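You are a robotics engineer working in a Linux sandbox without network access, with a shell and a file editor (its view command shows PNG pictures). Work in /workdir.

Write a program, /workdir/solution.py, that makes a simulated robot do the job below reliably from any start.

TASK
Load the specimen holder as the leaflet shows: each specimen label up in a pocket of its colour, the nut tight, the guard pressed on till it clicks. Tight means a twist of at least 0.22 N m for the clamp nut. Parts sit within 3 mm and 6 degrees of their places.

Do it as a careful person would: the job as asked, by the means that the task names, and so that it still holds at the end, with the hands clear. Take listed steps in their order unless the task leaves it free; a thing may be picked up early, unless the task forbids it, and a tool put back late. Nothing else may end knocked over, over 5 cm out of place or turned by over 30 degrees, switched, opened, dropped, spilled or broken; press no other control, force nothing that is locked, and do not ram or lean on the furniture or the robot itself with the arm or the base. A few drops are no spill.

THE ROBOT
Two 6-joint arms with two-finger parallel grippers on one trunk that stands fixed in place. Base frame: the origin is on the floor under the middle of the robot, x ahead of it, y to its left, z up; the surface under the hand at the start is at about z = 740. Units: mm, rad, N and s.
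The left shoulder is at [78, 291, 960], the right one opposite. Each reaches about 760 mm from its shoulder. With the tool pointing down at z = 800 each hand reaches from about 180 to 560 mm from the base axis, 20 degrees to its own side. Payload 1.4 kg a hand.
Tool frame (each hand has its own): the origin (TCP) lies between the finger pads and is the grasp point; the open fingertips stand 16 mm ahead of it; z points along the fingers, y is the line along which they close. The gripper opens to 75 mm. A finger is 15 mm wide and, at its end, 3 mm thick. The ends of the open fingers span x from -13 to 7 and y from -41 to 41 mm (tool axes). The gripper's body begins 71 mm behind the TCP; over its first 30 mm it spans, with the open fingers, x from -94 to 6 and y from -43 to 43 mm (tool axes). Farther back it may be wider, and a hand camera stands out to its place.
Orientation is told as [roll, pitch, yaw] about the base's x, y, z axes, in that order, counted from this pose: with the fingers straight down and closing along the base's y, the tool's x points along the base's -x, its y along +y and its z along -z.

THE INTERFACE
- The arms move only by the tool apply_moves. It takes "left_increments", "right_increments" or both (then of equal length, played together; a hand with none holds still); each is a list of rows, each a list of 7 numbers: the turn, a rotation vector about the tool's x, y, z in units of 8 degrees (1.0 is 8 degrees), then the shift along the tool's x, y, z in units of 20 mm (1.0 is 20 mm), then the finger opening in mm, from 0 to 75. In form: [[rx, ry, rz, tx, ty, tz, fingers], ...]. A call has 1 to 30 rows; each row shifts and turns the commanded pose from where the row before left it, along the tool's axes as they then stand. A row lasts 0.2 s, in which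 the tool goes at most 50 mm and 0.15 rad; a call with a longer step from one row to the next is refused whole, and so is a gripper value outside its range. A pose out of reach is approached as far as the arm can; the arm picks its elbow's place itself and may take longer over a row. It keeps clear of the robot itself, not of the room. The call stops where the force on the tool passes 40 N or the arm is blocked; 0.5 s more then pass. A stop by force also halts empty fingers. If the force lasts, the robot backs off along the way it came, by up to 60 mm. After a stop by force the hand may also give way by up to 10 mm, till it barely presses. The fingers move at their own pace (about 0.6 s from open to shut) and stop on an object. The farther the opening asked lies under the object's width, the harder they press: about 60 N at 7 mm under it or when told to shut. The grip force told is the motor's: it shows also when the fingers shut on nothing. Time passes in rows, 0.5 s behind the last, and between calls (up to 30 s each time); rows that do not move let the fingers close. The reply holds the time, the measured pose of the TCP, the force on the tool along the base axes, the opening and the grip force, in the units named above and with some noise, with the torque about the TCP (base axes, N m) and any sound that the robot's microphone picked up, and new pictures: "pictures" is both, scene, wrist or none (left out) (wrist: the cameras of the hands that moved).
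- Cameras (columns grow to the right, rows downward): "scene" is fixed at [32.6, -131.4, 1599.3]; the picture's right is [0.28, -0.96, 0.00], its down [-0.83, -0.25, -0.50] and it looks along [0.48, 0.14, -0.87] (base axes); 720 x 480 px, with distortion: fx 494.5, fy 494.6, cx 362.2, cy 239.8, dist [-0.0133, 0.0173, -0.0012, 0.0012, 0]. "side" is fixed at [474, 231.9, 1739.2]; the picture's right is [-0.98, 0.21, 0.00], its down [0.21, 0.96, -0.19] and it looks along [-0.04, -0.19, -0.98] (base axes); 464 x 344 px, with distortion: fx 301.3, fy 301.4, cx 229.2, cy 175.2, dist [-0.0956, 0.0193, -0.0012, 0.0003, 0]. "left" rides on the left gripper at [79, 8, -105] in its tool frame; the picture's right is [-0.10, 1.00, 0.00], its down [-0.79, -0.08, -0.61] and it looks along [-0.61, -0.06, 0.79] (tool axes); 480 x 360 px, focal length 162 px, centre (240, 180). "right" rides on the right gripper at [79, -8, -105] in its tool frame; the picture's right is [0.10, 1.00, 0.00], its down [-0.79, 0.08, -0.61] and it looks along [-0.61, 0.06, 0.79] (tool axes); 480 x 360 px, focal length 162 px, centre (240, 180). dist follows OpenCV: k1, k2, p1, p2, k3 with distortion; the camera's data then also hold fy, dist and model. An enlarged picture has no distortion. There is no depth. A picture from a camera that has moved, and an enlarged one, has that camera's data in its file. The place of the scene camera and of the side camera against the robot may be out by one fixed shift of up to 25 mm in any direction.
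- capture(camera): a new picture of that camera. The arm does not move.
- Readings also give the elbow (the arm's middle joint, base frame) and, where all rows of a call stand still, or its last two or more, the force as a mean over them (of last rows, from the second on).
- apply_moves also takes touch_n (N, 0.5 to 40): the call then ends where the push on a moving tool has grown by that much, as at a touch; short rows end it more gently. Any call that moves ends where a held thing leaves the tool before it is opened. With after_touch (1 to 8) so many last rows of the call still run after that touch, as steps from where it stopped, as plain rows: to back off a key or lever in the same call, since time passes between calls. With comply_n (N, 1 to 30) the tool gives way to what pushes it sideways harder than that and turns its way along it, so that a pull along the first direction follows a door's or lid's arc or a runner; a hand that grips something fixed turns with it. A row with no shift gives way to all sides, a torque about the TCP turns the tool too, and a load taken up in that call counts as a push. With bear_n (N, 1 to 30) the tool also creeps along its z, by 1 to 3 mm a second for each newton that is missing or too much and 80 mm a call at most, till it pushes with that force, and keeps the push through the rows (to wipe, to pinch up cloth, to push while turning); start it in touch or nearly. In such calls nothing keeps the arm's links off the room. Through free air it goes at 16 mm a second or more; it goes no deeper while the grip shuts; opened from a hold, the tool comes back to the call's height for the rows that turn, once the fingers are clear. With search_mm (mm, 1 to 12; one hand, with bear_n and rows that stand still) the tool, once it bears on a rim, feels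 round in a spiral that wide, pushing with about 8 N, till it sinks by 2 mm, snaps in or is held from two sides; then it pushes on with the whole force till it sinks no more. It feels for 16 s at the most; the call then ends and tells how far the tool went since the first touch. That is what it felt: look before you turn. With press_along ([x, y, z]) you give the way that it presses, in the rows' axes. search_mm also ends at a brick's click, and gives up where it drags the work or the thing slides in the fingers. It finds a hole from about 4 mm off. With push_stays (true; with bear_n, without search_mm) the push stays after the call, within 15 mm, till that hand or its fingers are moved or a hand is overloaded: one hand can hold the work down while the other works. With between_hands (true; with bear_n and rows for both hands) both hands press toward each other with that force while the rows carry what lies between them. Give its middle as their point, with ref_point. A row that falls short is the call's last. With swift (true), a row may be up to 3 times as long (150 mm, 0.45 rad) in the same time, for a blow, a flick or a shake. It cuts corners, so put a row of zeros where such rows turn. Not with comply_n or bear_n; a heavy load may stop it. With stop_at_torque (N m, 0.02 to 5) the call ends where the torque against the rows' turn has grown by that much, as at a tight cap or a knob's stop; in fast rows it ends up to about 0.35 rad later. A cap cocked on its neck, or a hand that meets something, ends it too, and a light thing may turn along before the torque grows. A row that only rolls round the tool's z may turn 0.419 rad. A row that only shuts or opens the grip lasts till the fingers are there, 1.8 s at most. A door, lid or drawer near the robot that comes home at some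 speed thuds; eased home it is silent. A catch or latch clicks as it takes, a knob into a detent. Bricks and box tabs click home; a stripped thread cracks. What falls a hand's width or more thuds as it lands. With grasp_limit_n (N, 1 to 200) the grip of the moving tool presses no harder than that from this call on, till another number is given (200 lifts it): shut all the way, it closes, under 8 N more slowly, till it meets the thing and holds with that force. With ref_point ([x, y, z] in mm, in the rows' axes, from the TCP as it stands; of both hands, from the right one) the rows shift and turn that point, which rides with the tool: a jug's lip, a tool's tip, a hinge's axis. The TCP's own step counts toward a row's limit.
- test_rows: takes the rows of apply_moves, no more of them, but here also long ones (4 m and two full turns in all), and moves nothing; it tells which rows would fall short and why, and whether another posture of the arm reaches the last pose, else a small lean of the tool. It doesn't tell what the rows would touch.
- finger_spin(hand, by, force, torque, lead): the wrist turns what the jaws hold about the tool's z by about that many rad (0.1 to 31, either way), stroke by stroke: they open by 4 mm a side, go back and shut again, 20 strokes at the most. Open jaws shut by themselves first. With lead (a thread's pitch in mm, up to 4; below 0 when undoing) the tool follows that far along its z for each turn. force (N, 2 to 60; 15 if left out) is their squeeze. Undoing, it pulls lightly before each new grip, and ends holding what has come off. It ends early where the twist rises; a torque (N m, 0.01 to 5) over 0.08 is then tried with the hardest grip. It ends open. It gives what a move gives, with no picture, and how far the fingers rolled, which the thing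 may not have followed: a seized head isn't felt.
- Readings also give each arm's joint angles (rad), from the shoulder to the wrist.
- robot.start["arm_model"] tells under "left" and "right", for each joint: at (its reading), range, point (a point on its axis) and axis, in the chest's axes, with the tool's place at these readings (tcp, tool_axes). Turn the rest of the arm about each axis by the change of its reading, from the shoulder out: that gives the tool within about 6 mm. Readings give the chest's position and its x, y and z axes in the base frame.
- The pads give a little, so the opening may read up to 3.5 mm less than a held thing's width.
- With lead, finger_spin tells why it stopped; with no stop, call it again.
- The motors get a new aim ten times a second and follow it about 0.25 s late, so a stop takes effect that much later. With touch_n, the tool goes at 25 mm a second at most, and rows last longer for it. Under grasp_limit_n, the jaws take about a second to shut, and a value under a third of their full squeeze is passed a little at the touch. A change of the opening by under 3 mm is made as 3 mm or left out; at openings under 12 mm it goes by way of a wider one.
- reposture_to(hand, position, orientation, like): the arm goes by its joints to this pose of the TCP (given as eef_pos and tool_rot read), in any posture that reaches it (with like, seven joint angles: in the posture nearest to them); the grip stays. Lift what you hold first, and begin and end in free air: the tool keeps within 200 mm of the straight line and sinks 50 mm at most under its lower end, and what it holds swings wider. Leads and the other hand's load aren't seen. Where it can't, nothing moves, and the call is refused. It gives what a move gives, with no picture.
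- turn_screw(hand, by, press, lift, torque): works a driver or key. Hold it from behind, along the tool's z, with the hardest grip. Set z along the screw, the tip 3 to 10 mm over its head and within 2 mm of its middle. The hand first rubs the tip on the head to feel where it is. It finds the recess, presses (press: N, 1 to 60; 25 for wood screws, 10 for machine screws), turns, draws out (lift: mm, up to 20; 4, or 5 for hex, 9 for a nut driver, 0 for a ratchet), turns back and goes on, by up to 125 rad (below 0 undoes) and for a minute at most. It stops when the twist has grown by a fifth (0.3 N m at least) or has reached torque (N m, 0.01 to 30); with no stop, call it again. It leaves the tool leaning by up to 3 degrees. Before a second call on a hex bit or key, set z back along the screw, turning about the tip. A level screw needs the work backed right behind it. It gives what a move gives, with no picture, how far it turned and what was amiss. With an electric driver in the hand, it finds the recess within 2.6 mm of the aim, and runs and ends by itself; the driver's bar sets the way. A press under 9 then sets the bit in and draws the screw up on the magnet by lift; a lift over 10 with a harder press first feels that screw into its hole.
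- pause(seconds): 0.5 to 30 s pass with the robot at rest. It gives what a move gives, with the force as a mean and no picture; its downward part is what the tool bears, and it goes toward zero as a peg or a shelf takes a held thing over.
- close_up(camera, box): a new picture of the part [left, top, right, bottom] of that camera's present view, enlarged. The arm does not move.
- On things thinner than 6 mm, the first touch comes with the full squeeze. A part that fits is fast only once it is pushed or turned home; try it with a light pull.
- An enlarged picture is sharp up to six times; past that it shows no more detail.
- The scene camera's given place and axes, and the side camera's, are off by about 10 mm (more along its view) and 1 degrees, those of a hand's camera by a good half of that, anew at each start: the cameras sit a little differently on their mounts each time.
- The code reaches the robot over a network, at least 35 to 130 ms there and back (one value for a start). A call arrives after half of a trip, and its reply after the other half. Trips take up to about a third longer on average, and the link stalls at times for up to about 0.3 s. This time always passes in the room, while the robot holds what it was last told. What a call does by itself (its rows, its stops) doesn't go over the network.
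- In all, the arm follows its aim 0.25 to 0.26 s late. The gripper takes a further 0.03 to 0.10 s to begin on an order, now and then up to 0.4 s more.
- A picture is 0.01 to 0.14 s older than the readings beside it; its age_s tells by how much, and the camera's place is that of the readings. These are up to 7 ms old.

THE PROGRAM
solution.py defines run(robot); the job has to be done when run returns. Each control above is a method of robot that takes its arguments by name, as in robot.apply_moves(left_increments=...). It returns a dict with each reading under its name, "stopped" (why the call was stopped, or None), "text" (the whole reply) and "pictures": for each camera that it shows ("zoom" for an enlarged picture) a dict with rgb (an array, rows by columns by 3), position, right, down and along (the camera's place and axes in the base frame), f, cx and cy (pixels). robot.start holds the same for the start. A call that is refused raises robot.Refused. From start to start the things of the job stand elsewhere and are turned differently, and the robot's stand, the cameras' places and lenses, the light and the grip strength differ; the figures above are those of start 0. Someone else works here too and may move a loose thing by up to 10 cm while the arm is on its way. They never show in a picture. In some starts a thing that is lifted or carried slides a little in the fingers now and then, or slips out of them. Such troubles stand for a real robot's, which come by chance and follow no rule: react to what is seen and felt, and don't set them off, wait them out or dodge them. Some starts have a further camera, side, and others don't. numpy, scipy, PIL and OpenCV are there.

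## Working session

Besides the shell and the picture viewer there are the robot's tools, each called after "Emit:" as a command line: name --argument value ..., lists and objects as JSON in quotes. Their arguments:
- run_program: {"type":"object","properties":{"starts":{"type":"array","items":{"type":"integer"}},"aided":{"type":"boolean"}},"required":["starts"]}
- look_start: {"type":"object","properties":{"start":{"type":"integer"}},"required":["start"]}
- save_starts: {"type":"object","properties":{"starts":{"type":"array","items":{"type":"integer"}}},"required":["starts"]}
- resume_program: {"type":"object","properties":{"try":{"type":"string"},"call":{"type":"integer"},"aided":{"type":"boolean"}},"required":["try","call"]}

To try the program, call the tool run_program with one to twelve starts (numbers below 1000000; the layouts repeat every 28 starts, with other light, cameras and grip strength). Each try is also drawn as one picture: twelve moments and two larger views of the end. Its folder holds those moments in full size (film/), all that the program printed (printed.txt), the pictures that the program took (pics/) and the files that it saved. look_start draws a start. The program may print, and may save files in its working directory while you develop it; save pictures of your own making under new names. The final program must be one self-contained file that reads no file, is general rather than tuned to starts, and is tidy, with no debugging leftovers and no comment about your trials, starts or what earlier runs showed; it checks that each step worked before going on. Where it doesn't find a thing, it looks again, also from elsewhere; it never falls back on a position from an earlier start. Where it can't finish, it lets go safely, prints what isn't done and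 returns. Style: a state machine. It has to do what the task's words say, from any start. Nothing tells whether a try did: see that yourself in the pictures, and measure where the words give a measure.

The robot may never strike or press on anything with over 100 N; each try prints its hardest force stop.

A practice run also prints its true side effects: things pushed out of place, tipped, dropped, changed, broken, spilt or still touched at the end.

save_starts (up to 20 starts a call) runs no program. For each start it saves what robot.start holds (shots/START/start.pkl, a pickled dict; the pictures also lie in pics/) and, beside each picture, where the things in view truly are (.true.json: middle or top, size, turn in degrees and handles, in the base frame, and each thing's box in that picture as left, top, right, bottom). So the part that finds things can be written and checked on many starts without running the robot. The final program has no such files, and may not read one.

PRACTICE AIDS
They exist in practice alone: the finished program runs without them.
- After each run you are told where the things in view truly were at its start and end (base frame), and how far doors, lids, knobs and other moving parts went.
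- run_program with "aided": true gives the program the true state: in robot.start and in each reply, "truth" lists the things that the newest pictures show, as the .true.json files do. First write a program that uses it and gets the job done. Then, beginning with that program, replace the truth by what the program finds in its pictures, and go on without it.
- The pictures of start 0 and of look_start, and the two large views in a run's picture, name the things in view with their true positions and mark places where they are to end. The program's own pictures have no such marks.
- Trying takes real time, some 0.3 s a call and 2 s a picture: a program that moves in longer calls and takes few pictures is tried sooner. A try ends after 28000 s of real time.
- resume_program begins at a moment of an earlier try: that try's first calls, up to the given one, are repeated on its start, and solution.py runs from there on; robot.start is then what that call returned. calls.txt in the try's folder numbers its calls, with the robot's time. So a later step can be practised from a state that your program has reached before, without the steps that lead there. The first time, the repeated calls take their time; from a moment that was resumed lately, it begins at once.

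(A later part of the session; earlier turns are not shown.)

```bash
cd /workdir; cat src/i_hands.py; cat src/g_world.py
```

```text
# ----------------------------------------------------------------------------
# What the hands do
# ----------------------------------------------------------------------------

class Hands:
    def __init__(self, world):
        self.world = world

    def held_by(self, arm):
        return next((part for part in self.world.parts if part.parent is arm), None)

    def travel(self, arm, goal):
        arm.follow(Room(self.world).way(arm, within_reach(arm, goal), self.held_by(arm)))

    def step(self, arm, goal, pace=10.0):
        arm.follow(line(arm, arm.tool(), within_reach(arm, goal, 0.02), pace))

    def lift(self, arm, height):
        self.step(arm, shifted(arm.tool(), height * UP))

    def park(self, arm):
        home = tool_pose(arm.chain.points[0] * [1, 1, 0] + [190, 0, 1000], 0.0, 0.0)
        if norm(arm.tool()[:3, 3] - home[:3, 3]) > 40:
            self.travel(arm, home)

    def make_way_for(self, arm):
        for other in self.world.arms.values():
            if other is not arm:
                self.park(other)

    def middle(self):
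        places = [part.pose()[:3, 3] for part in self.world.known()]
        return np.mean(places, 0) if places else np.array([450.0, 0.0, TABLE])

    def scan_from_above(self, enlarged=False):
        """Searches the pictures of the fixed cameras, with both arms out of the way."""
        self.make_way_for(None)
        for camera in self.world.cameras.values():
            if camera.arm is None:
                self.world.search(self.world.look(camera))
                for offset in ([-60, -170, 0], [60, 170, 0]) if enlarged else ():
                    self.world.search(self.world.look(camera, self.middle() + offset + circle(260, 0)))

    def scan_with(self, arm, reach=300.0, pan=0.0, tilt=0.0):
        """Searches the table with a hand's camera, held high."""
        self.make_way_for(arm)
        foot, camera = arm.chain.points[0] * [1, 1, 0], self.world.cameras[arm.hand]
        bearing = heading(self.middle() - foot)
        self.travel(arm, tool_pose(foot + [reach * np.cos(bearing), reach * np.sin(bearing), 940], bearing + pan, tilt))
        view = self.world.look(camera)
        if not camera.calibrated and not self.held_by(arm):
            camera.calibrated = self.world.calibrate(arm)
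        self.world.search(self.world.masked(view))

    def scan_near(self, arm):
        """Searches round about where the hand is."""
        self.travel(arm, pose(arm.tool()[:3, :3], [*arm.tool()[:2, 3], TABLE + 130]))
        self.world.search(self.world.look(self.world.cameras[arm.hand]))

    def observe(self, arm, parts, margin=12.0, others=()):
        """Takes a picture, enlarged on these parts, and returns which of them and of the others it shows."""
        if arm.stretched():
            arm.read(self.world.robot.pause(seconds=1.0))
        view = self.world.look(self.world.cameras[arm.hand], np.vstack([part.hull(margin) for part in parts]))
        return [part for part in (*others, *parts) if self.world.measure(view, part)]

    def check_grip(self, arm, width):
        if not width - 5 < arm.opening < width + 3:
            raise Trouble(f"the {arm.hand} fingers stand at {arm.opening:.0f} mm, not at {width:.0f}")

    def approach(self, arm, part, place, over):
        """Brings the tool down to a pose by a part, given as a function; it aims from so many mm over that pose."""
        def goal(lift):
            return shifted(place(), lift * UP)

        self.make_way_for(arm)
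        for go, lift, margin in ((self.travel, over + 40, 35.0), (self.step, over, 12.0)):
            go(arm, goal(lift))
            if not self.observe(arm, [part], margin):
                self.world.lose(part)
                raise Trouble(f"the {part.name} is not where it was")
        arm.settle(within_reach(arm, goal(over), 0.02), GRASP_POINT, across=3.0, upward=6.0, turn=0.05)
        self.step(arm, goal(0), 6.0)
        if arm.settle(within_reach(arm, goal(0), 0.02), GRASP_POINT, across=1.5, upward=2.0, turn=0.035)[2] < -6:
            raise Trouble(f"the hand cannot get down to the {part.name}")

    def reach_for(self, part, move):
        """Brings the open fingers round a part."""
        width, tips = move.grip
        move.arm.jaws = width + SPARE_OPENING
        self.approach(move.arm, part, lambda: hold_pose(part.pose()[:3, 3], move.grip, move.tilt, move.azimuth),
                      min(high for _, _, high in part.kind.solids if high > tips) - tips + 8)

    def drag(self, arm, part, poses):
        """Sets the nearly closed fingers into a pocket and draws the disc through these poses."""
        arm.jaws = 1.0
        self.approach(arm, part, lambda: part.pose() @ poses[0], 14.0)
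        arm.press(7.0)
        poses = [arm.tool()] + [within_reach(arm, part.pose() @ T, 0.0) for T in poses[1:]]
        arm.push_along([q for A, B in zip(poses, poses[1:]) for q in line(arm, A, B, 5.0)], 7.0)
        self.world.lose(part, (arm.tool() - poses[0])[:3, 3])
        arm.press(0)
        self.lift(arm, 30.0)

    def grasp(self, arm, part, grip):
        def squeezed(T):
            middle = carry(T, [0, 0, grip[1] + 8])
            return shifted(turned(T, swing(T[:3, 2], unit(T[:3, 2] * [1, 0, 1])), middle), [0, -middle[1], 0])

        before = arm.tool()
        arm.grip(0)
        self.check_grip(arm, grip[0])
        if part.parent is None:
            self.world.cleared.append(part.hull()[:, :2])
        moved = 0.7 * np.abs(twist(inv(part.pose()) @ arm.tool() @ inv(before) @ part.pose()))
        self.world.attach(part, arm, np.hypot([0.012, 0.012, 0.03, 0.6, 0.6, 0.6], moved), squeezed)
        part.grip, arm.load = grip, part.kind.weight

    def best_turn(self, part, target):
        """The turn about its own axis with which the held part is best put at the target."""
        room, hand = Room(self.world), hand_points(part.grip[0] + 10)
        turns = [standing(0, 0, 0, yaw) for yaw in ([0.0, np.pi] if part.kind.period else AZIMUTHS)]
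        for slack in (0.0, 4.0):
            strains = [room.strain(part.parent, target @ turn @ inv(part.place.value), hand, slack) for turn in turns]
            if np.isfinite(strains).any():
                return turns[np.argmin(strains)]
        raise Trouble(f"the {part.name} cannot be put there as it is held")

    def bring(self, part, target, heights, marks):
        """Brings the held part over a target, which is given as a function, and aims it by the marks that lie there."""
        arm, seen = part.parent, []

        def goal(lift):
            return shifted(target(), lift * UP) @ inv(part.place.value)

        for go, lift in zip((self.travel, self.step), heights):
            go(arm, goal(lift))
            self.check_grip(arm, part.grip[0])
            seen += self.observe(arm, [*marks[:1], part], others=marks[:0:-1])
            if marks and not set(marks) & set(seen):
                self.world.lose(marks[-1])
                raise Trouble(f"the {marks[0].name} is not where it was")
        if part not in seen:
            self.world.belief.loosen(part.place, NUDGE)
            raise Trouble(f"the {part.name} is not held as it should be")
        arm.settle(within_reach(arm, goal(heights[-1]), 0.02), part.place.value[:3, 3], upward=2.5)

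    def bear_down(self, part, target, force=0.0, via=()):
        """Leads the held part to the target and adds a push. Returns where the part stays, from the target."""
        arm, path = part.parent, []
        poses = [arm.tool()] + [within_reach(arm, T @ inv(part.place.value), 0.0) for T in (*via, target)]
        for A, B in zip(poses, poses[1:]):
            path += line(arm, A, B, 3.0)
        aims, _ = arm.aims_for(path)
        push = arm.give(path[-1], -force * UP)
        arm.send(aims + [aims[-1] + share * push for share in ((0.35, 0.7, 1, 1, 1) if force else (1, 1))])
        self.check_grip(arm, part.grip[0])
        return (part.pose() - target)[:3, 3]

    def feel_in(self, part, mouth, play):
        """Taps the held part down, each time at the likeliest place left, until it sinks below the mouth."""
        places = box(*[np.arange(-5, 5.1, 0.5)] * 2, [0.0])
        catches = np.exp(-(norm(places[:, None] - places, axis=2) / play) ** 2 / 2)
        chance, via, drift = (1 + (norm(places, axis=1) / 2.5) ** 2) ** -3, [], np.zeros(3)
        for _ in range(16):
            place = places[np.argmax(catches @ chance)]
            above = shifted(mouth, place - drift + 4 * UP)
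            stays = self.bear_down(part, shifted(above, -12 * UP), via=via + [above])
            if stays[2] < 4.5:
                return
            tried = (part.pose() - mouth)[:3, 3] * [1, 1, 0]
            chance *= 1 - 0.9 * np.exp(-(norm(places - tried, axis=1) / (1.2 * play)) ** 4)
            via, drift = [shifted(mouth, tried + 4 * UP)], np.clip(drift + 0.4 * (tried - place), -3, 3)
        raise Trouble(f"the {part.name} does not go in")

    def open_fingers(self, arm, width):
        arm.load = 0.0
        arm.press(0)
        arm.grip(width + 14)
        arm.resync()

    def let_go(self, part, base, place=None):
        """Opens the fingers. The part is taken to come to rest on the base at that place, or right below where it is."""
        arm = part.parent
        sigmas = [0.012, 0.012, 0.02, 1.0, 1.0, 1.0] if base else [0.002, 0.002, 0.02, 1.2, 1.2, 0.4]
        self.world.attach(part, base, sigmas, lambda T: standing(*(place or (T[0, 3], T[1, 3], TABLE)), yaw_of(T)))
        self.open_fingers(arm, part.grip[0])

    def withdraw(self, arm, part):
        self.lift(arm, part.kind.height - part.grip[1] + 20)


# ----------------------------------------------------------------------------
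# What is known of the room, and how pictures add to it
# ----------------------------------------------------------------------------

ON_TABLE = np.array([0.002, 0.002, 0.3, 60.0, 60.0, 0.3])
GRASP_POINT = np.array([0.0, 0.0, 11.0])
NUDGE = np.array([0.06, 0.06, 0.08, 5.0, 5.0, 4.0])


def box(xs, ys, zs):
    return np.array([[x, y, z] for x in xs for y in ys for z in zs], float)


def hand_pieces(opening):
    """The gripper and its camera as convex pieces, in the tool's frame."""
    g = opening / 2
    sections = [box((back, front), (g, g + thick), (z,))
                for z, back, front, thick in ((16, -4, 7, 3), (-6, -24, 7, 9), (-40, -56, 6, 28), (-58, -78, 6, 36))]
    fingers = [np.vstack(pair) * [1, way, 1] for pair in zip(sections, sections[1:]) for way in (-1, 1)]
    camera = carry(pose(rotm([0, -0.66, 0]), [79, 0, -105]), box((-8, 8), (-22, 22), (-32, 0)))
    return fingers + [box((-85, 0), (-48, 48), (-71, -58)), box((-94, 6), (-43, 43), (-101, -71)),
                      box((-80, -8), (-36, 36), (-190, -101)), camera]


def link_pieces(arm):
    joints = carry(arm.footing(), arm.chain.frames(arm.q + arm.error())[2])
    corners = 38 * box(*[(-1, 1)] * 3)
    return [np.vstack([a + corners, b + corners]) for a, b in zip(joints[:4], joints[1:5])]


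class Camera:
    def __init__(self, name, start, belief, arm=None):
        self.name, self.arm, self.lens = name, arm, View(start["pictures"][name])
        if arm:
            self.mount = belief.add(inv(arm.told) @ self.lens.told, [0.012] * 3 + [5.0] * 3)
        else:
            self.mount = belief.add(self.lens.told, [0.018] * 3 + [18.0, 18.0, 25.0])
        self.unknowns = [self.mount] + (arm.unknowns if arm else [])
        self.white, self.calibrated = None, False

    def pose(self):
        return self.arm.tool() @ self.mount.value if self.arm else self.mount.value

    def frame(self, points):
        """The box of the camera's picture that just holds these points."""
        size = np.array([self.lens.width, self.lens.height])
        pixels = self.lens.image(carry(inv(self.pose()), points)).clip(0, size)
        half = size / 2 * np.clip((np.ptp(pixels, axis=0) / size).max(), 1 / 5, 1)
        middle = np.clip((pixels.min(0) + pixels.max(0)) / 2, half, size - half)
        return [int(round(v)) for v in (*(middle - half), *(middle + half))]


class Part:
    """place is the part's pose on its parent: the arm that holds it, the part that it sits on, or None for the table."""

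    def __init__(self, name, place):
        self.name, self.kind, self.place = name, KINDS[name], place
        self.parent, self.grip, self.failed_moves = None, None, []
        self.sightings, self.pin_votes = {}, np.zeros(2)

    @property
    def held(self):
        return isinstance(self.parent, Arm)

    @property
    def unknowns(self):
        return [self.place] + (self.parent.unknowns if self.parent else [])

    @property
    def sure(self):
        """Whether it has been seen from two places at least and, if it is the plate, its pins as well."""
        return len(self.sightings) > 1 and (self.name != "plate" or np.ptp(self.pin_votes) > 0.2)

    @property
    def pin_yaw(self):
        return self.pin_votes.argmax() * np.pi / 2

    def pose(self):
        return self.parent.pose() @ self.place.value if self.parent else self.place.value

    def hull(self, margin=0.0):
        radius = self.kind.radius * (1.4 if self.name == "plate" else 1.0) + margin
        rings = [circle(radius, z, count=12) for z in (-margin, self.kind.solids[0][2])]
        return carry(self.pose(), np.vstack(rings + [(self.kind.height + margin) * UP]))


class World:
    def __init__(self, robot):
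        self.robot, self.belief = robot, Belief()
        self.arms = {hand: Arm(robot, hand, self.belief) for hand in ("left", "right")}
        self.cameras = {name: Camera(name, robot.start, self.belief, self.arms.get(name))
                        for name in ("scene", "side", "left", "right") if name in robot.start["pictures"]}
        self.parts, self.cleared = [], [np.array([[200.0, -40], [200, 40], [300, 0]])]

    def all(self, name):
        """The parts of a kind: those in hand or in place, and then the ones seen most often."""
        parts = [part for part in self.parts if part.name == name and part.sightings]
        return sorted(parts, key=lambda p: (p.parent is None, not p.sure, -sum(p.sightings.values())))[:KINDS[name].number]

    def one(self, name):
        return next(iter(self.all(name)), None)

    def known(self):
        return [part for name in KINDS for part in self.all(name)]

    def missing(self):
        return [name for name, kind in KINDS.items() if sum(part.sure for part in self.all(name)) < kind.number]

    def attach(self, part, parent, sigmas, adjust=lambda T: T):
        """Hands a part over to a new parent; adjust tells how that changes its pose on the parent."""
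        self.belief.redefine(part.place, lambda: adjust(inv(parent.pose()) @ part.pose() if parent else part.pose()),
                             part.unknowns + (parent.unknowns if parent else []), sigmas)
        part.parent = parent

    def lose(self, part, shift=0.0):
        """Takes a part to be anywhere on the table round about, until it is seen again."""
        T = shifted(part.pose(), shift)
        self.attach(part, None, ON_TABLE, lambda _: standing(T[0, 3], T[1, 3], TABLE, yaw_of(T)))
        part.sightings = {}

    def look(self, camera, points=None):
        """A new picture, enlarged on these points if they are given, with the robot masked in it."""
        if points is None:
            view = View(self.robot.capture(camera=camera.name)["pictures"][camera.name], camera.white)
            camera.white = view.white
        else:
            view = View(self.robot.close_up(camera=camera.name, box=camera.frame(points))["pictures"]["zoom"], camera.white)
        view.camera = camera
        return self.masked(view)

    def masked(self, view):
        view.T, view.hidden[:] = view.camera.pose(), 0
        for arm in self.arms.values():
            own = arm is view.camera.arm
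            for piece in [carry(arm.tool(), piece) for piece in hand_pieces(arm.opening)] + ([] if own else link_pieces(arm)):
                points = carry(inv(view.T), piece)
                if points[:, 2].min() > 20:
                    view.cover(points, view.hidden, 0.006 * view.f[0] + 1)
        return view

    def take(self, view, predict, unknowns, fit, size, period=2 * np.pi, trial=False):
        """Feeds a fit to the filter, allowing for the errors of the model; or only tells how unlikely it is."""
        T, doubt = self.belief.doubt(predict, unknowns)
        yaw = yaw_of(inv(fit.T) @ T)
        D = standing(0, 0, 0, yaw - wrap(yaw, period) if period else yaw)
        seen, M = fit.T @ D, np.kron(np.eye(2), D[:3, :3])
        eye = inv(seen)[:3, 3]
        pixels, across = view.f[0] * size / norm(eye), 0.15 + 0.3 * norm(eye) / view.f[0]
        floor = np.diag([0.004 + 0.4 / pixels] * 2 + [0.003 + 0.3 / pixels if period else 10.0] + [across] * 3) ** 2
        floor[3:, 3:] += np.outer(eye, eye) * (0.002 + 0.3 / pixels) ** 2
        soften = np.linalg.inv(np.eye(6) + M.T @ fit.info @ M @ floor)
        information, pull = soften @ M.T @ fit.info @ M, soften @ M.T @ fit.pull
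        if trial:
            miss = twist(inv(seen) @ T)
            return miss @ np.linalg.solve(np.eye(6) + information @ doubt, information @ miss)
        self.belief.update(predict, unknowns, seen, information, pull)
        view.T = view.camera.pose()

    def take_part(self, view, part, fit, trial=False):
        return self.take(view, lambda: inv(view.camera.pose()) @ part.pose(), view.camera.unknowns + part.unknowns,
                         fit, part.kind.radius, part.kind.period, trial)

    def calibrate(self, arm):
        """Finds where the hand's camera sits from the fingers that it shows."""
        camera = self.cameras[arm.hand]
        view = self.look(camera, carry(arm.tool(), box((-40, 10), (-62, 62), (-30, 30))))
        view.hidden[:] = 0
        T, doubt = self.belief.doubt(lambda: inv(camera.mount.value), [camera.mount])
        spread = np.sqrt(np.trace(doubt[3:, 3:])) * view.f[0] / norm(T[:3, 3])
        fit = Fit(view, fingers_shape(arm.opening), T).slide(1.6 * spread + 3).refine(doubt * 2, (0.4 * spread + 4, 8, 5, 3), T)
        if fit.support > 0.7:
            self.take(view, lambda: inv(camera.mount.value), [camera.mount], fit, 40.0)
        return fit.support > 0.7

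    def outline_of(self, part):
        """The part's shape, less what the parts around it hide."""
        back = inv(part.pose())
        others = [(carry(back, other.pose()[:3, 3]), other.kind.solids) for other in self.known() if other is not part]

        def shape(o):
            part.kind.shape(o)
            if part.name == "plate" and part.sure:
                pins_shape(o, part.pin_yaw)
            for centre, solids in others:
                for radius, low, high in solids if norm(centre) < 220 else ():
                    o.solid(radius, centre[2] + low, centre[2] + high, centre[:2])
        return shape

    def measure(self, view, part, support=0.65):
        """Fits a part where it should be or, failing that, a little way off. Tells whether it was found."""
        expected, doubt = self.belief.doubt(lambda: inv(view.camera.pose()) @ part.pose(), view.camera.unknowns + part.unknowns)
        nudge = NUDGE * ([0.03, 0.03, 1, 1, 1, 0.1] if part.parent is None else 1)
        guesses, fits = [(expected, 0.1 * nudge), (expected, nudge)], []
        for angle in (-0.18, 0.18, -0.36, 0.36) if part.held else ():
            guesses.append((expected @ inv(part.place.value) @ turned(part.place.value, [0, angle, 0], GRASP_POINT), nudge))
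        for T, extra in guesses:
            wide = 1.5 * doubt + np.diag(extra) ** 2
            spread = view.f[0] / norm(T[:3, 3]) * np.sqrt(np.linalg.eigvalsh(wide[3:, 3:])[-1])
            fit = Fit(view, self.outline_of(part), T)
            if T[2, 3] < 40 or len(fit.lay_out()[0]) < 10:
                return False
            fit.slide(2.5 * spread + 2)
            if part.name == "nut":
                fit.spin(rad(np.arange(-9, 12, 3.75)))
                T = T @ standing(0, 0, 0, yaw_of(inv(T) @ fit.T))
            fits.append(fit.refine(wide, (min(0.5 * spread, 10) + 3, 4, 3), T))
            if fit.support > (0.85 if len(fits) < 2 else 0.72):
                break
        good = [fit for fit in fits if fit.support > support and fit.support * fit.count > 14]
        if not good:
            return False
        fit = max(good, key=lambda f: f.support + 0.1 * (f is fits[0]))
        if self.take_part(view, part, fit, trial=True) > 30:
            self.belief.loosen(part.place, np.hypot(nudge, twist(inv(expected) @ fit.T) * (part.parent is not None)))
        self.take_part(view, part, fit)
        self.note(view, part, fit)
        return True

    def note(self, view, part, fit):
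        part.sightings[tuple(np.rint(view.told[:3, 3] / 70))] = fit.support
        if part.name == "plate" and not any(other.name == "disc" and other.parent for other in self.parts):
            self.count_pins(view, part)

    def count_pins(self, view, plate):
        """Votes for the two sides of the plate that show a bright dot with dark all round it."""
        T, level = inv(view.T) @ plate.pose(), view.maps[..., LUM].copy()
        for k in range(4):
            centre = PIN_OFFSET * rotm([0, 0, k * np.pi / 2])[:2, 0]
            dot, ring = (view.image(carry(T, circle(radius, PIN_TOP - 1, centre, 12))) for radius in (1.5, 11.0))
            if view.shows(dot).all():
                plate.pin_votes[k % 2] += max(0.0, sample(level, dot[None]).max() - np.percentile(sample(level, ring[None]), 80) - 0.05)

    def search(self, view):
        """Looks a picture over for parts that stand on the table, and matches them with the known ones."""
        for part in self.known():
            if part.held or part.parent and self.one("plate"):
                view.cover(carry(inv(view.T), part.hull(3.0)), view.hidden, 2.0)
        for _ in range(2):
            doubt = self.belief.doubt(view.camera.pose, view.camera.unknowns)[1]
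            tilt, before = np.sqrt(np.linalg.eigvalsh(doubt[:3, :3])[-1]) + 0.003, view.T
            found, waiting = spot(view, tilt), [part for part in self.parts if part.parent is None]
            if tilt < 0.03:
                break
            self.match(view, [sighting for sighting in found if sighting[0] != "guard"], list(waiting))
            if norm(rotv(before[:3, :3].T @ view.T[:3, :3])) < 0.02:
                break
        for name, fit in self.match(view, found, waiting):
            x, y = view.at_height(view.image(fit.T[:3, 3]), TABLE)[:2]
            if all(norm(other.pose()[:2, 3] - (x, y)) > other.kind.radius + 5 for other in self.known()
                   if other.sure or other.kind.radius > KINDS[name].radius):
                part = Part(name, self.belief.add(standing(x, y, TABLE, yaw_of(view.T @ fit.T)), ON_TABLE))
                self.parts.append(part)
                self.take_part(view, part, fit)
                self.note(view, part, fit)

    def match(self, view, found, parts):
        """Takes in the sightings that agree with known parts, the surest first, and returns the others."""
        found = list(found)
        for _ in range(len(found)):
            cost = np.array([[min(self.take_part(view, part, fit, trial=True), 40) if part.name == name else 40
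                              for part in parts] for name, fit in found]).reshape(len(found), len(parts))
            pairs = [(i, j) for i, j in zip(*linear_sum_assignment(cost)) if cost[i, j] < 40]
            if not pairs:
                break
            i, j = min(pairs, key=lambda pair: cost[pair] + 15 * parts[pair[1]].kind.number - parts[pair[1]].kind.radius / 5)
            part, fit = parts.pop(j), found.pop(i)[1]
            self.take_part(view, part, fit)
            self.note(view, part, fit)
        return found
```

```bash
cd /workdir; cat src/e_arm.py; cat dev/hooks.py; cat dev/brief.py
```

```text
# ----------------------------------------------------------------------------
# The arms
# ----------------------------------------------------------------------------

JOINTS = [0, 1, 3, 4, 5, 6]
STIFFNESS = np.array([80.0, 80.0, 80.0, 10.0, 10.0, 10.0]) * 1000      # N mm / rad
FRICTION_LAG = np.array([4.5, 10.0, 17.0, 20.5, 15.0, 13.0]) / 1000    # rad that a joint trails its aim
RIPPLE = np.array([3.0, 4.5, 5.0, 3.0, 2.0, 2.3]) / 1000               # how that varies from place to place
STICK_SLIP = np.array([1.5, 2.8, 5.0, 4.0, 2.0, 2.2]) / 1000
BACKLASH = rad([0.17, 0.07, 0.01, 0.03, 0.14, 0.07])
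JOINT_PLAY = rad([0.1, 0.15, 0.15, 0.25, 0.2, 0.2])


class Trouble(Exception):
    """A step did not work out."""


class Chain:
    """Kinematics of one arm: a vertical axis, three parallel ones, and a wrist of two."""

    def __init__(self, start, hand):
        model = start["arm_model"][hand]
        chest = from_axes(start["chest axes"], start["chest position"])
        self.q0, self.limits = np.array(model["at"])[JOINTS], np.array(model["range"])[JOINTS]
        self.points = carry(chest, np.array(model["point"])[JOINTS])
        self.axes = np.array([unit(chest[:3, :3] @ a) for a in np.array(model["axis"])[JOINTS]])
        self.T0 = chest @ from_axes(model["tool_axes"], model["tcp"])
        along = np.linalg.lstsq(self.axes[4:].T, self.points[5] - self.points[4], rcond=None)[0]
        wrist = self.points[4] + along[0] * self.axes[4]
        self.wrist = carry(inv(self.T0), wrist)
        outward = np.cross(self.axes[1], UP)
        self.heading = heading(outward)
        flat = [complex((p - self.points[0]) @ outward, p[2]) for p in (*self.points[1:4], wrist)]
        self.links = np.diff([0] + flat)
        way = np.sign(np.cross(self.T0[:3, 2], self.axes[1]) @ self.axes[4])
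        self.wrist_axis = way * complex(self.axes[4] @ outward, self.axes[4][2])

    def frames(self, q):
        """The tool's pose, and each joint's axis and a point on it."""
        R, p, axes, points = np.eye(3), np.zeros(3), [], []
        for axis, point, angle in zip(self.axes, self.points, q - self.q0):
            axes.append(R @ axis)
            points.append(R @ point + p)
            R = R @ rotm(axis * angle)
            p = points[-1] - R @ point
        return pose(R, p) @ self.T0, np.array(axes), np.array(points)

    def tool(self, q):
        return self.frames(q)[0]

    def jacobian(self, q, point):
        """How a point of the tool turns (rows 0 to 2) and shifts (3 to 5) with the joints."""
        T, axes, points = self.frames(q)
        return np.vstack([axes.T, np.cross(axes, carry(T, point) - points).T])

    def solve(self, T):
        """Joint angles for a tool pose, elbow up; None if it is too far."""
        wrist = carry(T, self.wrist)
        bearing = heading(wrist - self.points[0])
        outward = np.array([np.cos(bearing), np.sin(bearing), 0.0])
        axis = np.cross(T[:3, 2], [-outward[1], outward[0], 0.0])
        pitch = np.angle(complex(axis @ outward, axis[2]) / self.wrist_axis)
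        shoulder, upper, fore, last = self.links
        span = complex((wrist - self.points[0]) @ outward, wrist[2]) - last * np.exp(1j * pitch) - shoulder
        cosine = (abs(span) ** 2 + abs(upper) ** 2 - abs(fore) ** 2) / (2 * abs(span) * abs(upper))
        if abs(cosine) >= 1:
            return None
        elbow = abs(upper) * np.exp(1j * (np.angle(span) + np.arccos(cosine)))
        raised, bent = np.angle(elbow / upper), np.angle((span - elbow) / fore)
        dq = np.array([wrap(bearing - self.heading) * self.axes[0][2], -raised, raised - bent, bent - pitch, 0, 0])
        rest = (rotm(self.axes[0] * dq[0]) @ rotm(self.axes[1] * -pitch)).T @ T[:3, :3] @ self.T0[:3, :3].T
        dq[4] = angle_about(self.axes[4], self.axes[5], rest @ self.axes[5])
        dq[5] = angle_about(self.axes[5], self.axes[4], rotm(self.axes[4] * dq[4]).T @ rest @ self.axes[4])
        q = self.q0 + dq
        q[5] = wrap(q[5])
        return q

    def margin(self, q):
        """How far the joints are from their limits and the elbow from being stretched."""
        return min((q - self.limits[:, 0]).min(), (self.limits[:, 1] - q).min(), 0.5 * (q[2] - 0.46))


class Arm:
    """One arm. Poses are true ones, as far as the filter knows them; q is what the motors read."""

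    def __init__(self, robot, hand, belief):
        self.robot, self.hand, self.belief = robot, hand, belief
        self.chain = Chain(robot.start, hand)
        self.base = belief.add(pose(position=self.chain.points[0]), [0.004, 0.015, 0.004, 12, 5, 3])
        self.offsets = belief.add(np.zeros(6), rad([0.6, 0.8, 0.8, 3.0, 2.5, 1.5]))
        self.play = belief.add(np.zeros(6), JOINT_PLAY)
        self.unknowns = [self.base, self.offsets, self.play]
        self.q, self.slack = self.chain.q0.copy(), np.zeros(6)
        self.lag = np.zeros((6, 3))
        self.lag_doubt = np.array([np.diag([0.003, 0.001 + 0.12 * lag, ripple]) ** 2 for lag, ripple in zip(FRICTION_LAG, RIPPLE)])
        self.load, self.sounds = 0.0, []
        self.read(robot.start)
        self.aim, self.side, self.jaws = self.q.copy(), np.zeros(6), 75.0

    def read(self, reply):
        self.reply, self.opening = reply, reply[self.hand + "_opening"]
        self.sounds += [reply["heard"]] if reply.get("heard") else []
        self.told = pose(Rotation.from_euler("xyz", reply[self.hand + "_tool_rot"]).as_matrix() @ POINTING_DOWN,
                         reply[self.hand + "_eef_pos"])
        q = np.array(reply[self.hand + "_joint angles"], float)[JOINTS]
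        T = self.chain.tool(q)
        miss = np.append(rotv(self.told[:3, :3] @ T[:3, :3].T), self.told[:3, 3] - T[:3, 3])
        weights = np.repeat([2000.0, 10.0], 3)
        J = self.chain.jacobian(q, np.zeros(3)) * weights[:, None]
        q = q + np.linalg.solve(J.T @ J + 2e6 * np.eye(6), J.T @ (weights * miss))
        keep = np.exp(-np.abs(q - self.q) / 0.15)
        self.play.value = self.play.value * keep
        self.belief.loosen(self.play, JOINT_PLAY * np.sqrt(1 - keep ** 2), keep)
        self.slack = np.clip(self.slack + self.q - q, -BACKLASH, BACKLASH)
        self.q = q

    def error(self):
        return self.offsets.value + self.play.value + self.slack

    def footing(self):
        return self.base.value @ pose(position=-self.chain.points[0])

    def tool(self, q=None):
        return self.footing() @ self.chain.tool((self.q if q is None else q) + self.error())

    def pose(self):
        return self.tool()

    def solve(self, T, margin=0.0):
        """The readings at which the tool is truly at T; None if that is out of reach."""
        q = self.chain.solve(inv(self.footing()) @ T)
        if q is not None and self.chain.margin(q - self.error()) >= margin:
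            return q - self.error()
        return None

    def force(self):
        return np.array(self.reply.get(self.hand + "_mean force", self.reply[self.hand + "_ft_force"]), float)

    def resync(self):
        """Gives the robot a known commanded pose, one that just holds the arm where it is."""
        self.side = np.zeros(6)
        self.aim = self.q + self.lead(self.q)
        T = self.chain.tool(self.aim)
        turn = Rotation.from_matrix(T[:3, :3] @ POINTING_DOWN).as_euler("xyz")
        try:
            self.read(self.robot.reposture_to(hand=self.hand, position=T[:3, 3].tolist(), orientation=turn.tolist(),
                                              like=list(self.reply[self.hand + "_joint angles"])))
        except self.robot.Refused:
            self.aim = self.q.copy()

    def send(self, aims, **options):
        """Commands the joints through aims, a row each; returns why the robot ended the move early, or None."""
        rows, last = [], self.chain.tool(self.aim)
        for aim in aims:
            D = inv(last) @ self.chain.tool(aim)
            parts = 1 + int(max(norm(D[:3, 3]) / 42, norm(rotv(D[:3, :3])) / 0.13, np.abs(aim - self.aim).max() / 0.25))
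            for k in range(1, parts + 1):
                T = self.chain.tool(self.aim + (aim - self.aim) * k / parts)
                D, last = inv(last) @ T, T
                rows.append([*(rotv(D[:3, :3]) / rad(8)).tolist(), *(D[:3, 3] / 20).tolist(), float(self.jaws)])
            self.aim = aim
        for first in range(0, len(rows), 30):
            self.read(self.robot.apply_moves(**{self.hand + "_increments": rows[first:first + 30]}, **options))
            reason = self.reply["stopped"] or ("a row fell short" if "out of reach" in self.reply["text"] else None)
            if reason:
                self.resync()
                return reason
        return None

    def give(self, q, force):
        """The extra aim that makes the tool exert a force."""
        return self.chain.jacobian(q, np.zeros(3))[3:].T @ force / STIFFNESS

    def lead(self, q):
        """How far the aims must be ahead of the joints, for the friction and the load. The shoulder's friction grows with the reach."""
        lever = self.give(q, UP)
        lead = self.load * lever + self.lag[:, 0] + self.side * (FRICTION_LAG + self.lag[:, 1]) + self.lag[:, 2]
        lead[1] += (1.3 - 3.9 * self.side[1]) * lever[1] - 0.0035
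        return lead

    def aims_for(self, path):
        """Aims with which the joints follow the path, and which of them it moves."""
        aims, last, asked = [], self.q, np.zeros(6, bool)
        keep = np.exp(-norm(path[-1] - self.q) / 0.5)
        self.lag[:, 2] *= keep
        self.lag_doubt *= np.outer([1, 1, keep], [1, 1, keep])
        self.lag_doubt[:, 2, 2] += (1 - keep ** 2) * RIPPLE ** 2
        for q in path:
            moving = np.abs(q - last) > 0.0008
            self.side, last, asked = np.where(moving, np.sign(q - last), self.side), np.where(moving, q, last), asked | moving
            aims.append(np.clip(np.where(asked, q + self.lead(q), self.aim), *(self.chain.limits + [0.01, -0.01]).T))
        return aims, asked

    def follow(self, path):
        """Moves through free air along a path of joint angles. A loaded arm that trails far may be told blocked at its goal."""
        aims, asked = self.aims_for(path)
        easing = [self.aim + share * (aims[0] - self.aim) for share in (0.55, 0.75, 0.9)] if len(path) < 3 else []
        stopped = self.send(easing + aims + aims[-1:] * 3)
        if stopped and not (self.load and "blocked" in stopped and norm((self.tool() - self.tool(path[-1]))[:3, 3]) < 25):
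            raise Trouble(f"the {self.hand} arm was stopped: {stopped}")
        if not stopped and not self.stretched():
            self.learn_friction(asked)

    def push_along(self, path, force, **options):
        """Follows a path while pressing down; returns why the robot stopped, or None."""
        aims = [aim + self.give(q, -force * UP) for aim, q in zip(self.aims_for(path)[0], path)]
        return self.send(aims + aims[-1:] * 2, **options)

    def stretched(self):
        """Whether the elbow is so nearly straight that the arm follows badly and is slow to come to rest."""
        return min(self.q[2], self.aim[2]) < 0.64

    def learn_friction(self, asked):
        surprise = self.aim - self.q - self.lead(self.q)
        for j in np.flatnonzero(asked):
            h, P = np.array([1.0, self.side[j], 1.0]), self.lag_doubt[j]
            gain = P @ h / max(h @ P @ h + STICK_SLIP[j] ** 2, surprise[j] ** 2 / 4)
            self.lag[j] += gain * surprise[j]
            P -= np.outer(gain, h @ P)

    def joint_path(self, q, start=None, pace=30.0):
        start = self.q if start is None else start
        places = [self.chain.tool(start + (q - start) * s)[:3, 3] for s in np.linspace(0, 1, 5)]
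        count = 1 + int(max(norm(np.diff(places, axis=0), axis=1).sum(), 300 * np.abs(q - start).max()) / pace)
        return [start + (q - start) * (k + 1) / count for k in range(count)]

    def miss(self, goal, point):
        T = self.tool()
        return np.append(rotv(goal[:3, :3] @ T[:3, :3].T), carry(goal, point) - carry(T, point))

    def correction(self, goal, point, weights):
        """The step of the fewest joints that brings a tool point to its goal, given that each joint moves in jerks."""
        miss = weights * self.miss(goal, point)
        J = weights[:, None] * self.chain.jacobian(self.q + self.error(), point)
        best, cost = np.zeros(6), miss @ miss
        for choice in range(1, 64):
            use = (choice >> np.arange(6)) & 1 > 0
            step = np.zeros(6)
            step[use] = np.linalg.solve(J[:, use].T @ J[:, use] + 400 * np.eye(use.sum()), J[:, use].T @ miss)
            jerks = STICK_SLIP * use * np.where(step * self.side < 0, [1, 1, 2.2, 1.6, 1, 1], 1)
            left = np.sum((miss - J @ step) ** 2) + np.sum((J * jerks) ** 2)
            if left < cost and self.chain.margin(self.q + step) > 0:
                best, cost = step, left
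        return best

    def settle(self, goal, point, across=0.8, upward=2.0, turn=0.025, rounds=4):
        """Corrects the pose until a tool point is within the given distances of its goal; returns what is left."""
        weights = 1 / np.array([turn, turn, turn, across, across, upward])
        for _ in range(rounds):
            step = self.correction(goal, point, weights)
            miss = weights * self.miss(goal, point)
            if max(norm(miss[:3]), norm(miss[3:5]), abs(miss[5])) < 1 or not step.any():
                break
            self.follow(self.joint_path(self.q + step, pace=15.0))
        return self.miss(goal, point)[3:]

    def press(self, force):
        """Makes the tool press down with this force, or with none, from where it stands."""
        self.side = np.zeros(6)
        aim = self.q + self.lead(self.q) + self.give(self.q, -force * UP)
        self.send([self.aim + share * (aim - self.aim) for share in ((0.35, 0.7, 1, 1, 1) if force else (1, 1))])

    def grip(self, opening, **options):
        self.jaws = float(np.clip(opening, 0, 75))
        self.send([self.aim], **options)


def tool_pose(position, bearing, tilt, roll=0.0):
    """The tool pointing down, then tilted toward the bearing and rolled about its own axis."""
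    return pose(rotm([0, 0, bearing]) @ rotm([0, -tilt, 0]) @ POINTING_DOWN @ rotm([0, 0, roll]), position)


# development only: recording, overlays, truth comparison
import pickle as _pk, os as _os, traceback as _tb
np.set_printoptions(precision=1, suppress=True, linewidth=200)
_NAME={'loading plate':'plate','holder disc':'disc','black specimen':'black','green specimen':'green','red specimen':'red','pressure plate':'pressure plate','clamp nut':'nut','thread guard':'guard'}
class Recorder:
    def __init__(s,robot):
        s.robot,s.start,s.Refused,s.log,s.n,s.truth,s.t=robot,robot.start,robot.Refused,[],0,[],0
        s.keep('start',{},robot.start)
    def keep(s,name,k,r):
        c=dict(r); c['pictures']={n:dict(p,rgb=cv2.imencode('.png',np.asarray(p['rgb'],np.uint8))[1]) for n,p in (r.get('pictures') or {}).items()}
        s.log.append((name,k,c)); s.t=r.get('t',s.t)
        if r.get('truth'): s.truth=r['truth']
        if 'stop_at_torque' in k: s.lastM=r[[x for x in k if x.endswith('increments')][0][:-10]+'wrist_torque'][2]
        if name!='start':
            for key in ('sound','heard','sounds'):
                if r.get(key): print(f'  [{s.n}] {key}:',r[key])
            if r.get('stopped'): print(f'  [{s.n}] stopped:',r['stopped'][:90])
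            for l in r.get('text','').split('\n'):
                if 'out of reach' in l: print(f'  [{s.n}] short:',l[-110:])
    def __getattr__(s,name):
        def call(**k):
            s.n+=1; r=getattr(s.robot,name)(**k); s.keep(name,k,r); return r
        return call
    def save(s):
        _pk.dump(s.log,open('rec.pkl','wb'))
_D={'fits':[],'view':None,'n':0,'robot':None,'save':True}
def _flush():
    v=_D['view']
    if v is not None and _D['save']:
        k=1.5 if v.width<600 else 1.0
        im=np.ascontiguousarray((255*(v.rgb[:,:,::-1]/255.)**0.7).astype(np.uint8))
        cs=cv2.findContours(v.hidden.copy(),cv2.RETR_LIST,cv2.CHAIN_APPROX_NONE)[0]; cv2.drawContours(im,cs,-1,(255,120,0),1)
        im=cv2.resize(im,None,fx=k,fy=k,interpolation=cv2.INTER_CUBIC)
        for f,took in _D['fits']:
            if not hasattr(f,'rows') or f.count<10: continue
            uv=v.image(carry(f.T,f.rows[:,:3]))
            for p,ok in zip(uv,f.found):
                cv2.circle(im,tuple(np.rint(((p.clip(-999,1999)+0.5)*k-0.5)*8).astype(int)),9,((255,255,0) if ok else (255,0,255)) if took else ((0,200,255) if ok else (0,0,255)),-1,cv2.LINE_AA,3)
        if v.camera.arm: im=np.ascontiguousarray(im[::-1,::-1])
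        cv2.putText(im,f"{_D['n']} {v.camera.name}",(4,16),0,0.55,(0,255,255),2)
        cv2.imwrite(f"o{_D['n']:03d}.jpg",im,[cv2.IMWRITE_JPEG_QUALITY,88])
    _D['view'],_D['fits']=None,[]
def _wrap(cls,name):
    def deco(f):
        old=getattr(cls,name); setattr(cls,name,lambda self,*a,**k: f(old,self,*a,**k))
    return deco
@_wrap(World,'look')
def _(old,self,*a,**k):
    _flush(); v=old(self,*a,**k); _D['view'],_D['n']=v,self.robot.n; return v
@_wrap(World,'take')
def _(old,self,view,predict,unknowns,fit,size,period=2*np.pi,trial=False):
    if not trial: _D['fits'].append((fit,True)); _D['took']=fit
    r=old(self,view,predict,unknowns,fit,size,period,trial)
    if trial: _D['chi']=r
    return r
@_wrap(Fit,'refine')
def _(old,self,*a,**k):
    _D['last']=self; return old(self,*a,**k)
@_wrap(World,'measure')
def _(old,self,view,part,*a,**k):
    T0=inv(view.camera.pose())@part.pose(); _D['last']=None; ok=old(self,view,part,*a,**k); f=_D['took'] if ok else _D['last']
    if not ok and f is not None: _D['fits'].append((f,False))
    d=view.T[:3,:3]@((inv(view.camera.pose())@part.pose())[:3,3]-T0[:3,3])
    print(f"  [{_D['n']}] {part.name}{'(held)' if part.held else ''}: "+(f"sup {f.support:.2f} n {f.count} " if f is not None else '')+(f"chi {_D['chi']:.0f} moved {d}" if ok else 'NOT FOUND'))
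    return ok
@_wrap(World,'calibrate')
def _(old,self,arm):
    m=self.cameras[arm.hand].mount; p=m.value.copy(); ok=old(self,arm)
    if not ok: _D['fits'].append((_D['last'],False))
    print(f"  [{_D['n']}] fingers {arm.hand} sup {_D['last'].support:.2f} mount {m.value[:3,3]} turn {np.degrees(rotv(p[:3,:3].T@m.value[:3,:3]))}")
    return ok
def report(world):
    best=world.known()
    for p in world.parts:
        T=p.pose(); print(f"PART {p.name} {T[:3,3]} yaw {np.degrees(yaw_of(T)):.1f} seen {len(p.sightings)}{'' if p in best else ' (spare)'}")
    print('pins',[p.pin_votes.round(2).tolist() for p in world.parts if p.name=='plate'],'missing',world.missing())

def _off(arm,goal,point):
    T=arm.tool(); return f"{carry(T,point)-carry(goal,point)} {np.degrees(norm(rotv(T[:3,:3]@goal[:3,:3].T))):.1f}deg"
@_wrap(Arm,'settle')
def _(old,self,goal,point,*a,**k):
    n=self.robot.n; b=_off(self,goal,point); r=old(self,goal,point,*a,**k)
    print(f"  [{self.robot.n}] settle {b}"+(f" -> {_off(self,goal,point)} in {self.robot.n-n}" if self.robot.n>n else '')); return r
@_wrap(Hands,'reach_for')
def _(old,self,part,move):
    print(f"PICK {part.name} {part.pose()[:2,3]} {move.arm.hand} grip {move.grip} tilt {np.degrees(move.tilt):.0f} az {np.degrees(move.azimuth):.0f} cost {move.cost:.1f} final {move.final} t {self.world.robot.t:.0f}")
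    old(self,part,move)
@_wrap(Hands,'drag')
def _(old,self,arm,part,poses):
    print(f"PICK drag {part.pose()[:2,3]} {arm.hand} {len(poses)} poses tilt {np.degrees(np.arccos(-poses[0][2,2])):.0f}"); old(self,arm,part,poses)
@_wrap(Hands,'bear_down')
def _(old,self,part,target,*a,**k):
    r=old(self,part,target,*a,**k); D=inv(target)@part.pose()
    print(f"  [{self.world.robot.n}] pressed {a}: off {part.pose()[:3,3]-target[:3,3]} lean {np.degrees(lean_of(D)):.1f} F {part.parent.force()}"); return r
@_wrap(Arm,'press')
def _(old,self,force):
    z=self.tool()[2,3]; old(self,force)
    if force: print(f"  [{self.robot.n}] press {force}: dz {self.tool()[2,3]-z:.1f} F {self.force()}")
class _Saver(_pk.Pickler):
    def persistent_id(s,o):
        if isinstance(o,Recorder): return ('robot',)
        if isinstance(o,Kind): return ('kind',[k for k,v in KINDS.items() if v is o][0])
        if isinstance(o,type) and globals().get(o.__name__) is o and o.__name__!='Rotation': return ('class',o.__name__)
        if isinstance(o,View): return ('lens',[n for n,c in _D['job'].world.cameras.items() if c.lens is o][0])
        if isinstance(o,dict) and o.get('pictures'): return ('reply',{k:v for k,v in o.items() if k!='pictures'})
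def _checkpoint(job,name):
    if not _D['save']: return
    st=job.state; job.state=name
    with open(f"ck{job.world.robot.n:04d}.pkl",'wb') as f: _Saver(f).dump(job)
    job.state=st
def _restore(path,r):
    f=open(path,'rb'); start=_pk.load(open(_os.path.dirname(path)+'/start.pkl','rb')); _pk.dump(start,open('start.pkl','wb'))
    class L(_pk.Unpickler):
        def persistent_load(s,p): return {'robot':lambda:r,'kind':lambda:KINDS[p[1]],'class':lambda:globals()[p[1]],'lens':lambda:View(start['pictures'][p[1]]),'reply':lambda:p[1]}[p[0]]()
    job=L(f).load(); job.state=getattr(job,job.state); r.n=int(path[-8:-4]); return job
def _trace(name):
    old=getattr(Job,name)
    def state(self):
        r=self.world.robot
        if name in CHECKPOINTS: _checkpoint(self,name)
        if name not in QUIET: print(f"== {name} [{r.n}] t {r.t:.0f}")
        _n0=len(self.twists); nxt=old(self)
        if name=='search' and nxt.__name__=='choose' and self.arm is None: report(self.world)
        if name=='turn_nut': print(f"  [{r.n}] stroke turns {self.turns:.2f} z {self.part.place.value[2,3]:.1f} twists {self.twists[_n0:]} last {r.lastM}")
        if name=='reach_nut': print(f"  stroke tilt {np.degrees(self.stroke.tilt):.0f} az {np.degrees(self.stroke.azimuths[[0,-1]])}")
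        if name=='check': print('  seated',self.part.name,self.part.place.value[:3,3]-self.seat.place,np.degrees(lean_of(self.part.place.value)).round(1))
        return nxt
    state.__name__=name; setattr(Job,name,state)
CHECKPOINTS=('choose','place'); QUIET=('choose','plan','pick','place','check','insert','turn_nut','swing_back','push_home','release')
for _n,_f in list(vars(Job).items()):
    if callable(_f) and _f.__code__.co_argcount==1 and _n not in('run','marks','open_seats') and not _n.startswith('_'): _trace(_n)
def dev_run(robot,limit=2400,resume=None,tweak=None):
    import sys,io
    dog=_watchdog(limit); r=_D['robot']=Recorder(robot); t0=time.process_time(); out=sys.stdout; log=sys.stdout=io.StringIO()
    try:
        if resume: job=_restore(resume,r)
        else:
            job=Job(r)
            if _D['save']: _pk.dump({'pictures':{k:dict(v) for k,v in robot.start['pictures'].items()}},open('start.pkl','wb'))
        _D['job']=job
        if tweak: tweak(job)
        job.run()
    except BaseException: print('CRASH',_tb.format_exc()[-1200:])
    finally:
        sys.stdout=out; dog.cancel(); _flush(); r.save(); text=log.getvalue(); open('log.txt','w').write(text)
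        if 'CRASH' in text: print(text[text.index('CRASH'):])
        print('\n'.join([l for l in text.split('\n') if l[:1].isalpha() and not l.startswith(('PICK','PART','pins','STROKE','CRASH'))][-14:]))
        print(f'calls {r.n} t {r.t:.0f} cpu {time.process_time()-t0:.0f}')
# python dev/brief.py RUN... : the notable lines of each log
import sys,re,glob
for pat in sys.argv[1:]:
  for d in sorted(glob.glob(f'/workdir/runs/{pat}*/log.txt'),key=lambda s:int(re.search(r'start(\d+)',s).group(1))):
    out=[]; taps=0
    for l in open(d).read().split('\n'):
        m=re.match(r'PICK (.*?) \[ *(\S+) +(\S+) *\] (\w)\w+ (?:grip \(\d+, (\S+)\) tilt (\S+) az \S+ cost \S+ final (\w)|\d+ poses)',l)
        if 'pressed ()' in l: taps+=1; continue
        if taps:
            if taps>1: out.append(f'taps{taps}')
            taps=0
        if m: out.append(f"{m[1][:3]}{'' if m[7]!='F' else '>'}{m[4].upper()}{m[6] or ''}")
        elif 'NOT FOUND' in l: out.append('NF'+re.sub(r'\s+',' ',l.replace(' NOT FOUND','')))
        elif re.search(r'chi (\d+)',l) and int(re.search(r'chi (\d+)',l)[1])>30: out.append(re.sub(r'\s+',' ',re.sub(r'sup.*chi','chi',l)))
        elif 'stopped:' in l and l.startswith('  '): out.append(l.split()[0]+('blocked' if 'blocked' in l else 'SLIP' if 'left the tool' in l else l[l.index('stopped:'):][:70]))
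        elif 'short:' in l or 'heard' in l: out.append(l.strip())
        elif l[:1].isalpha() and not l.startswith(('PART','pins')) and 'left the tool' not in l: out.append('<<'+l[:90]+'>>')
        elif 'stroke turns' in l and float(l.split()[-1])>0.28: out.append('nut:'+l[l.index('turns'):])
    print(d.split('/')[-2],' '.join(out))
```

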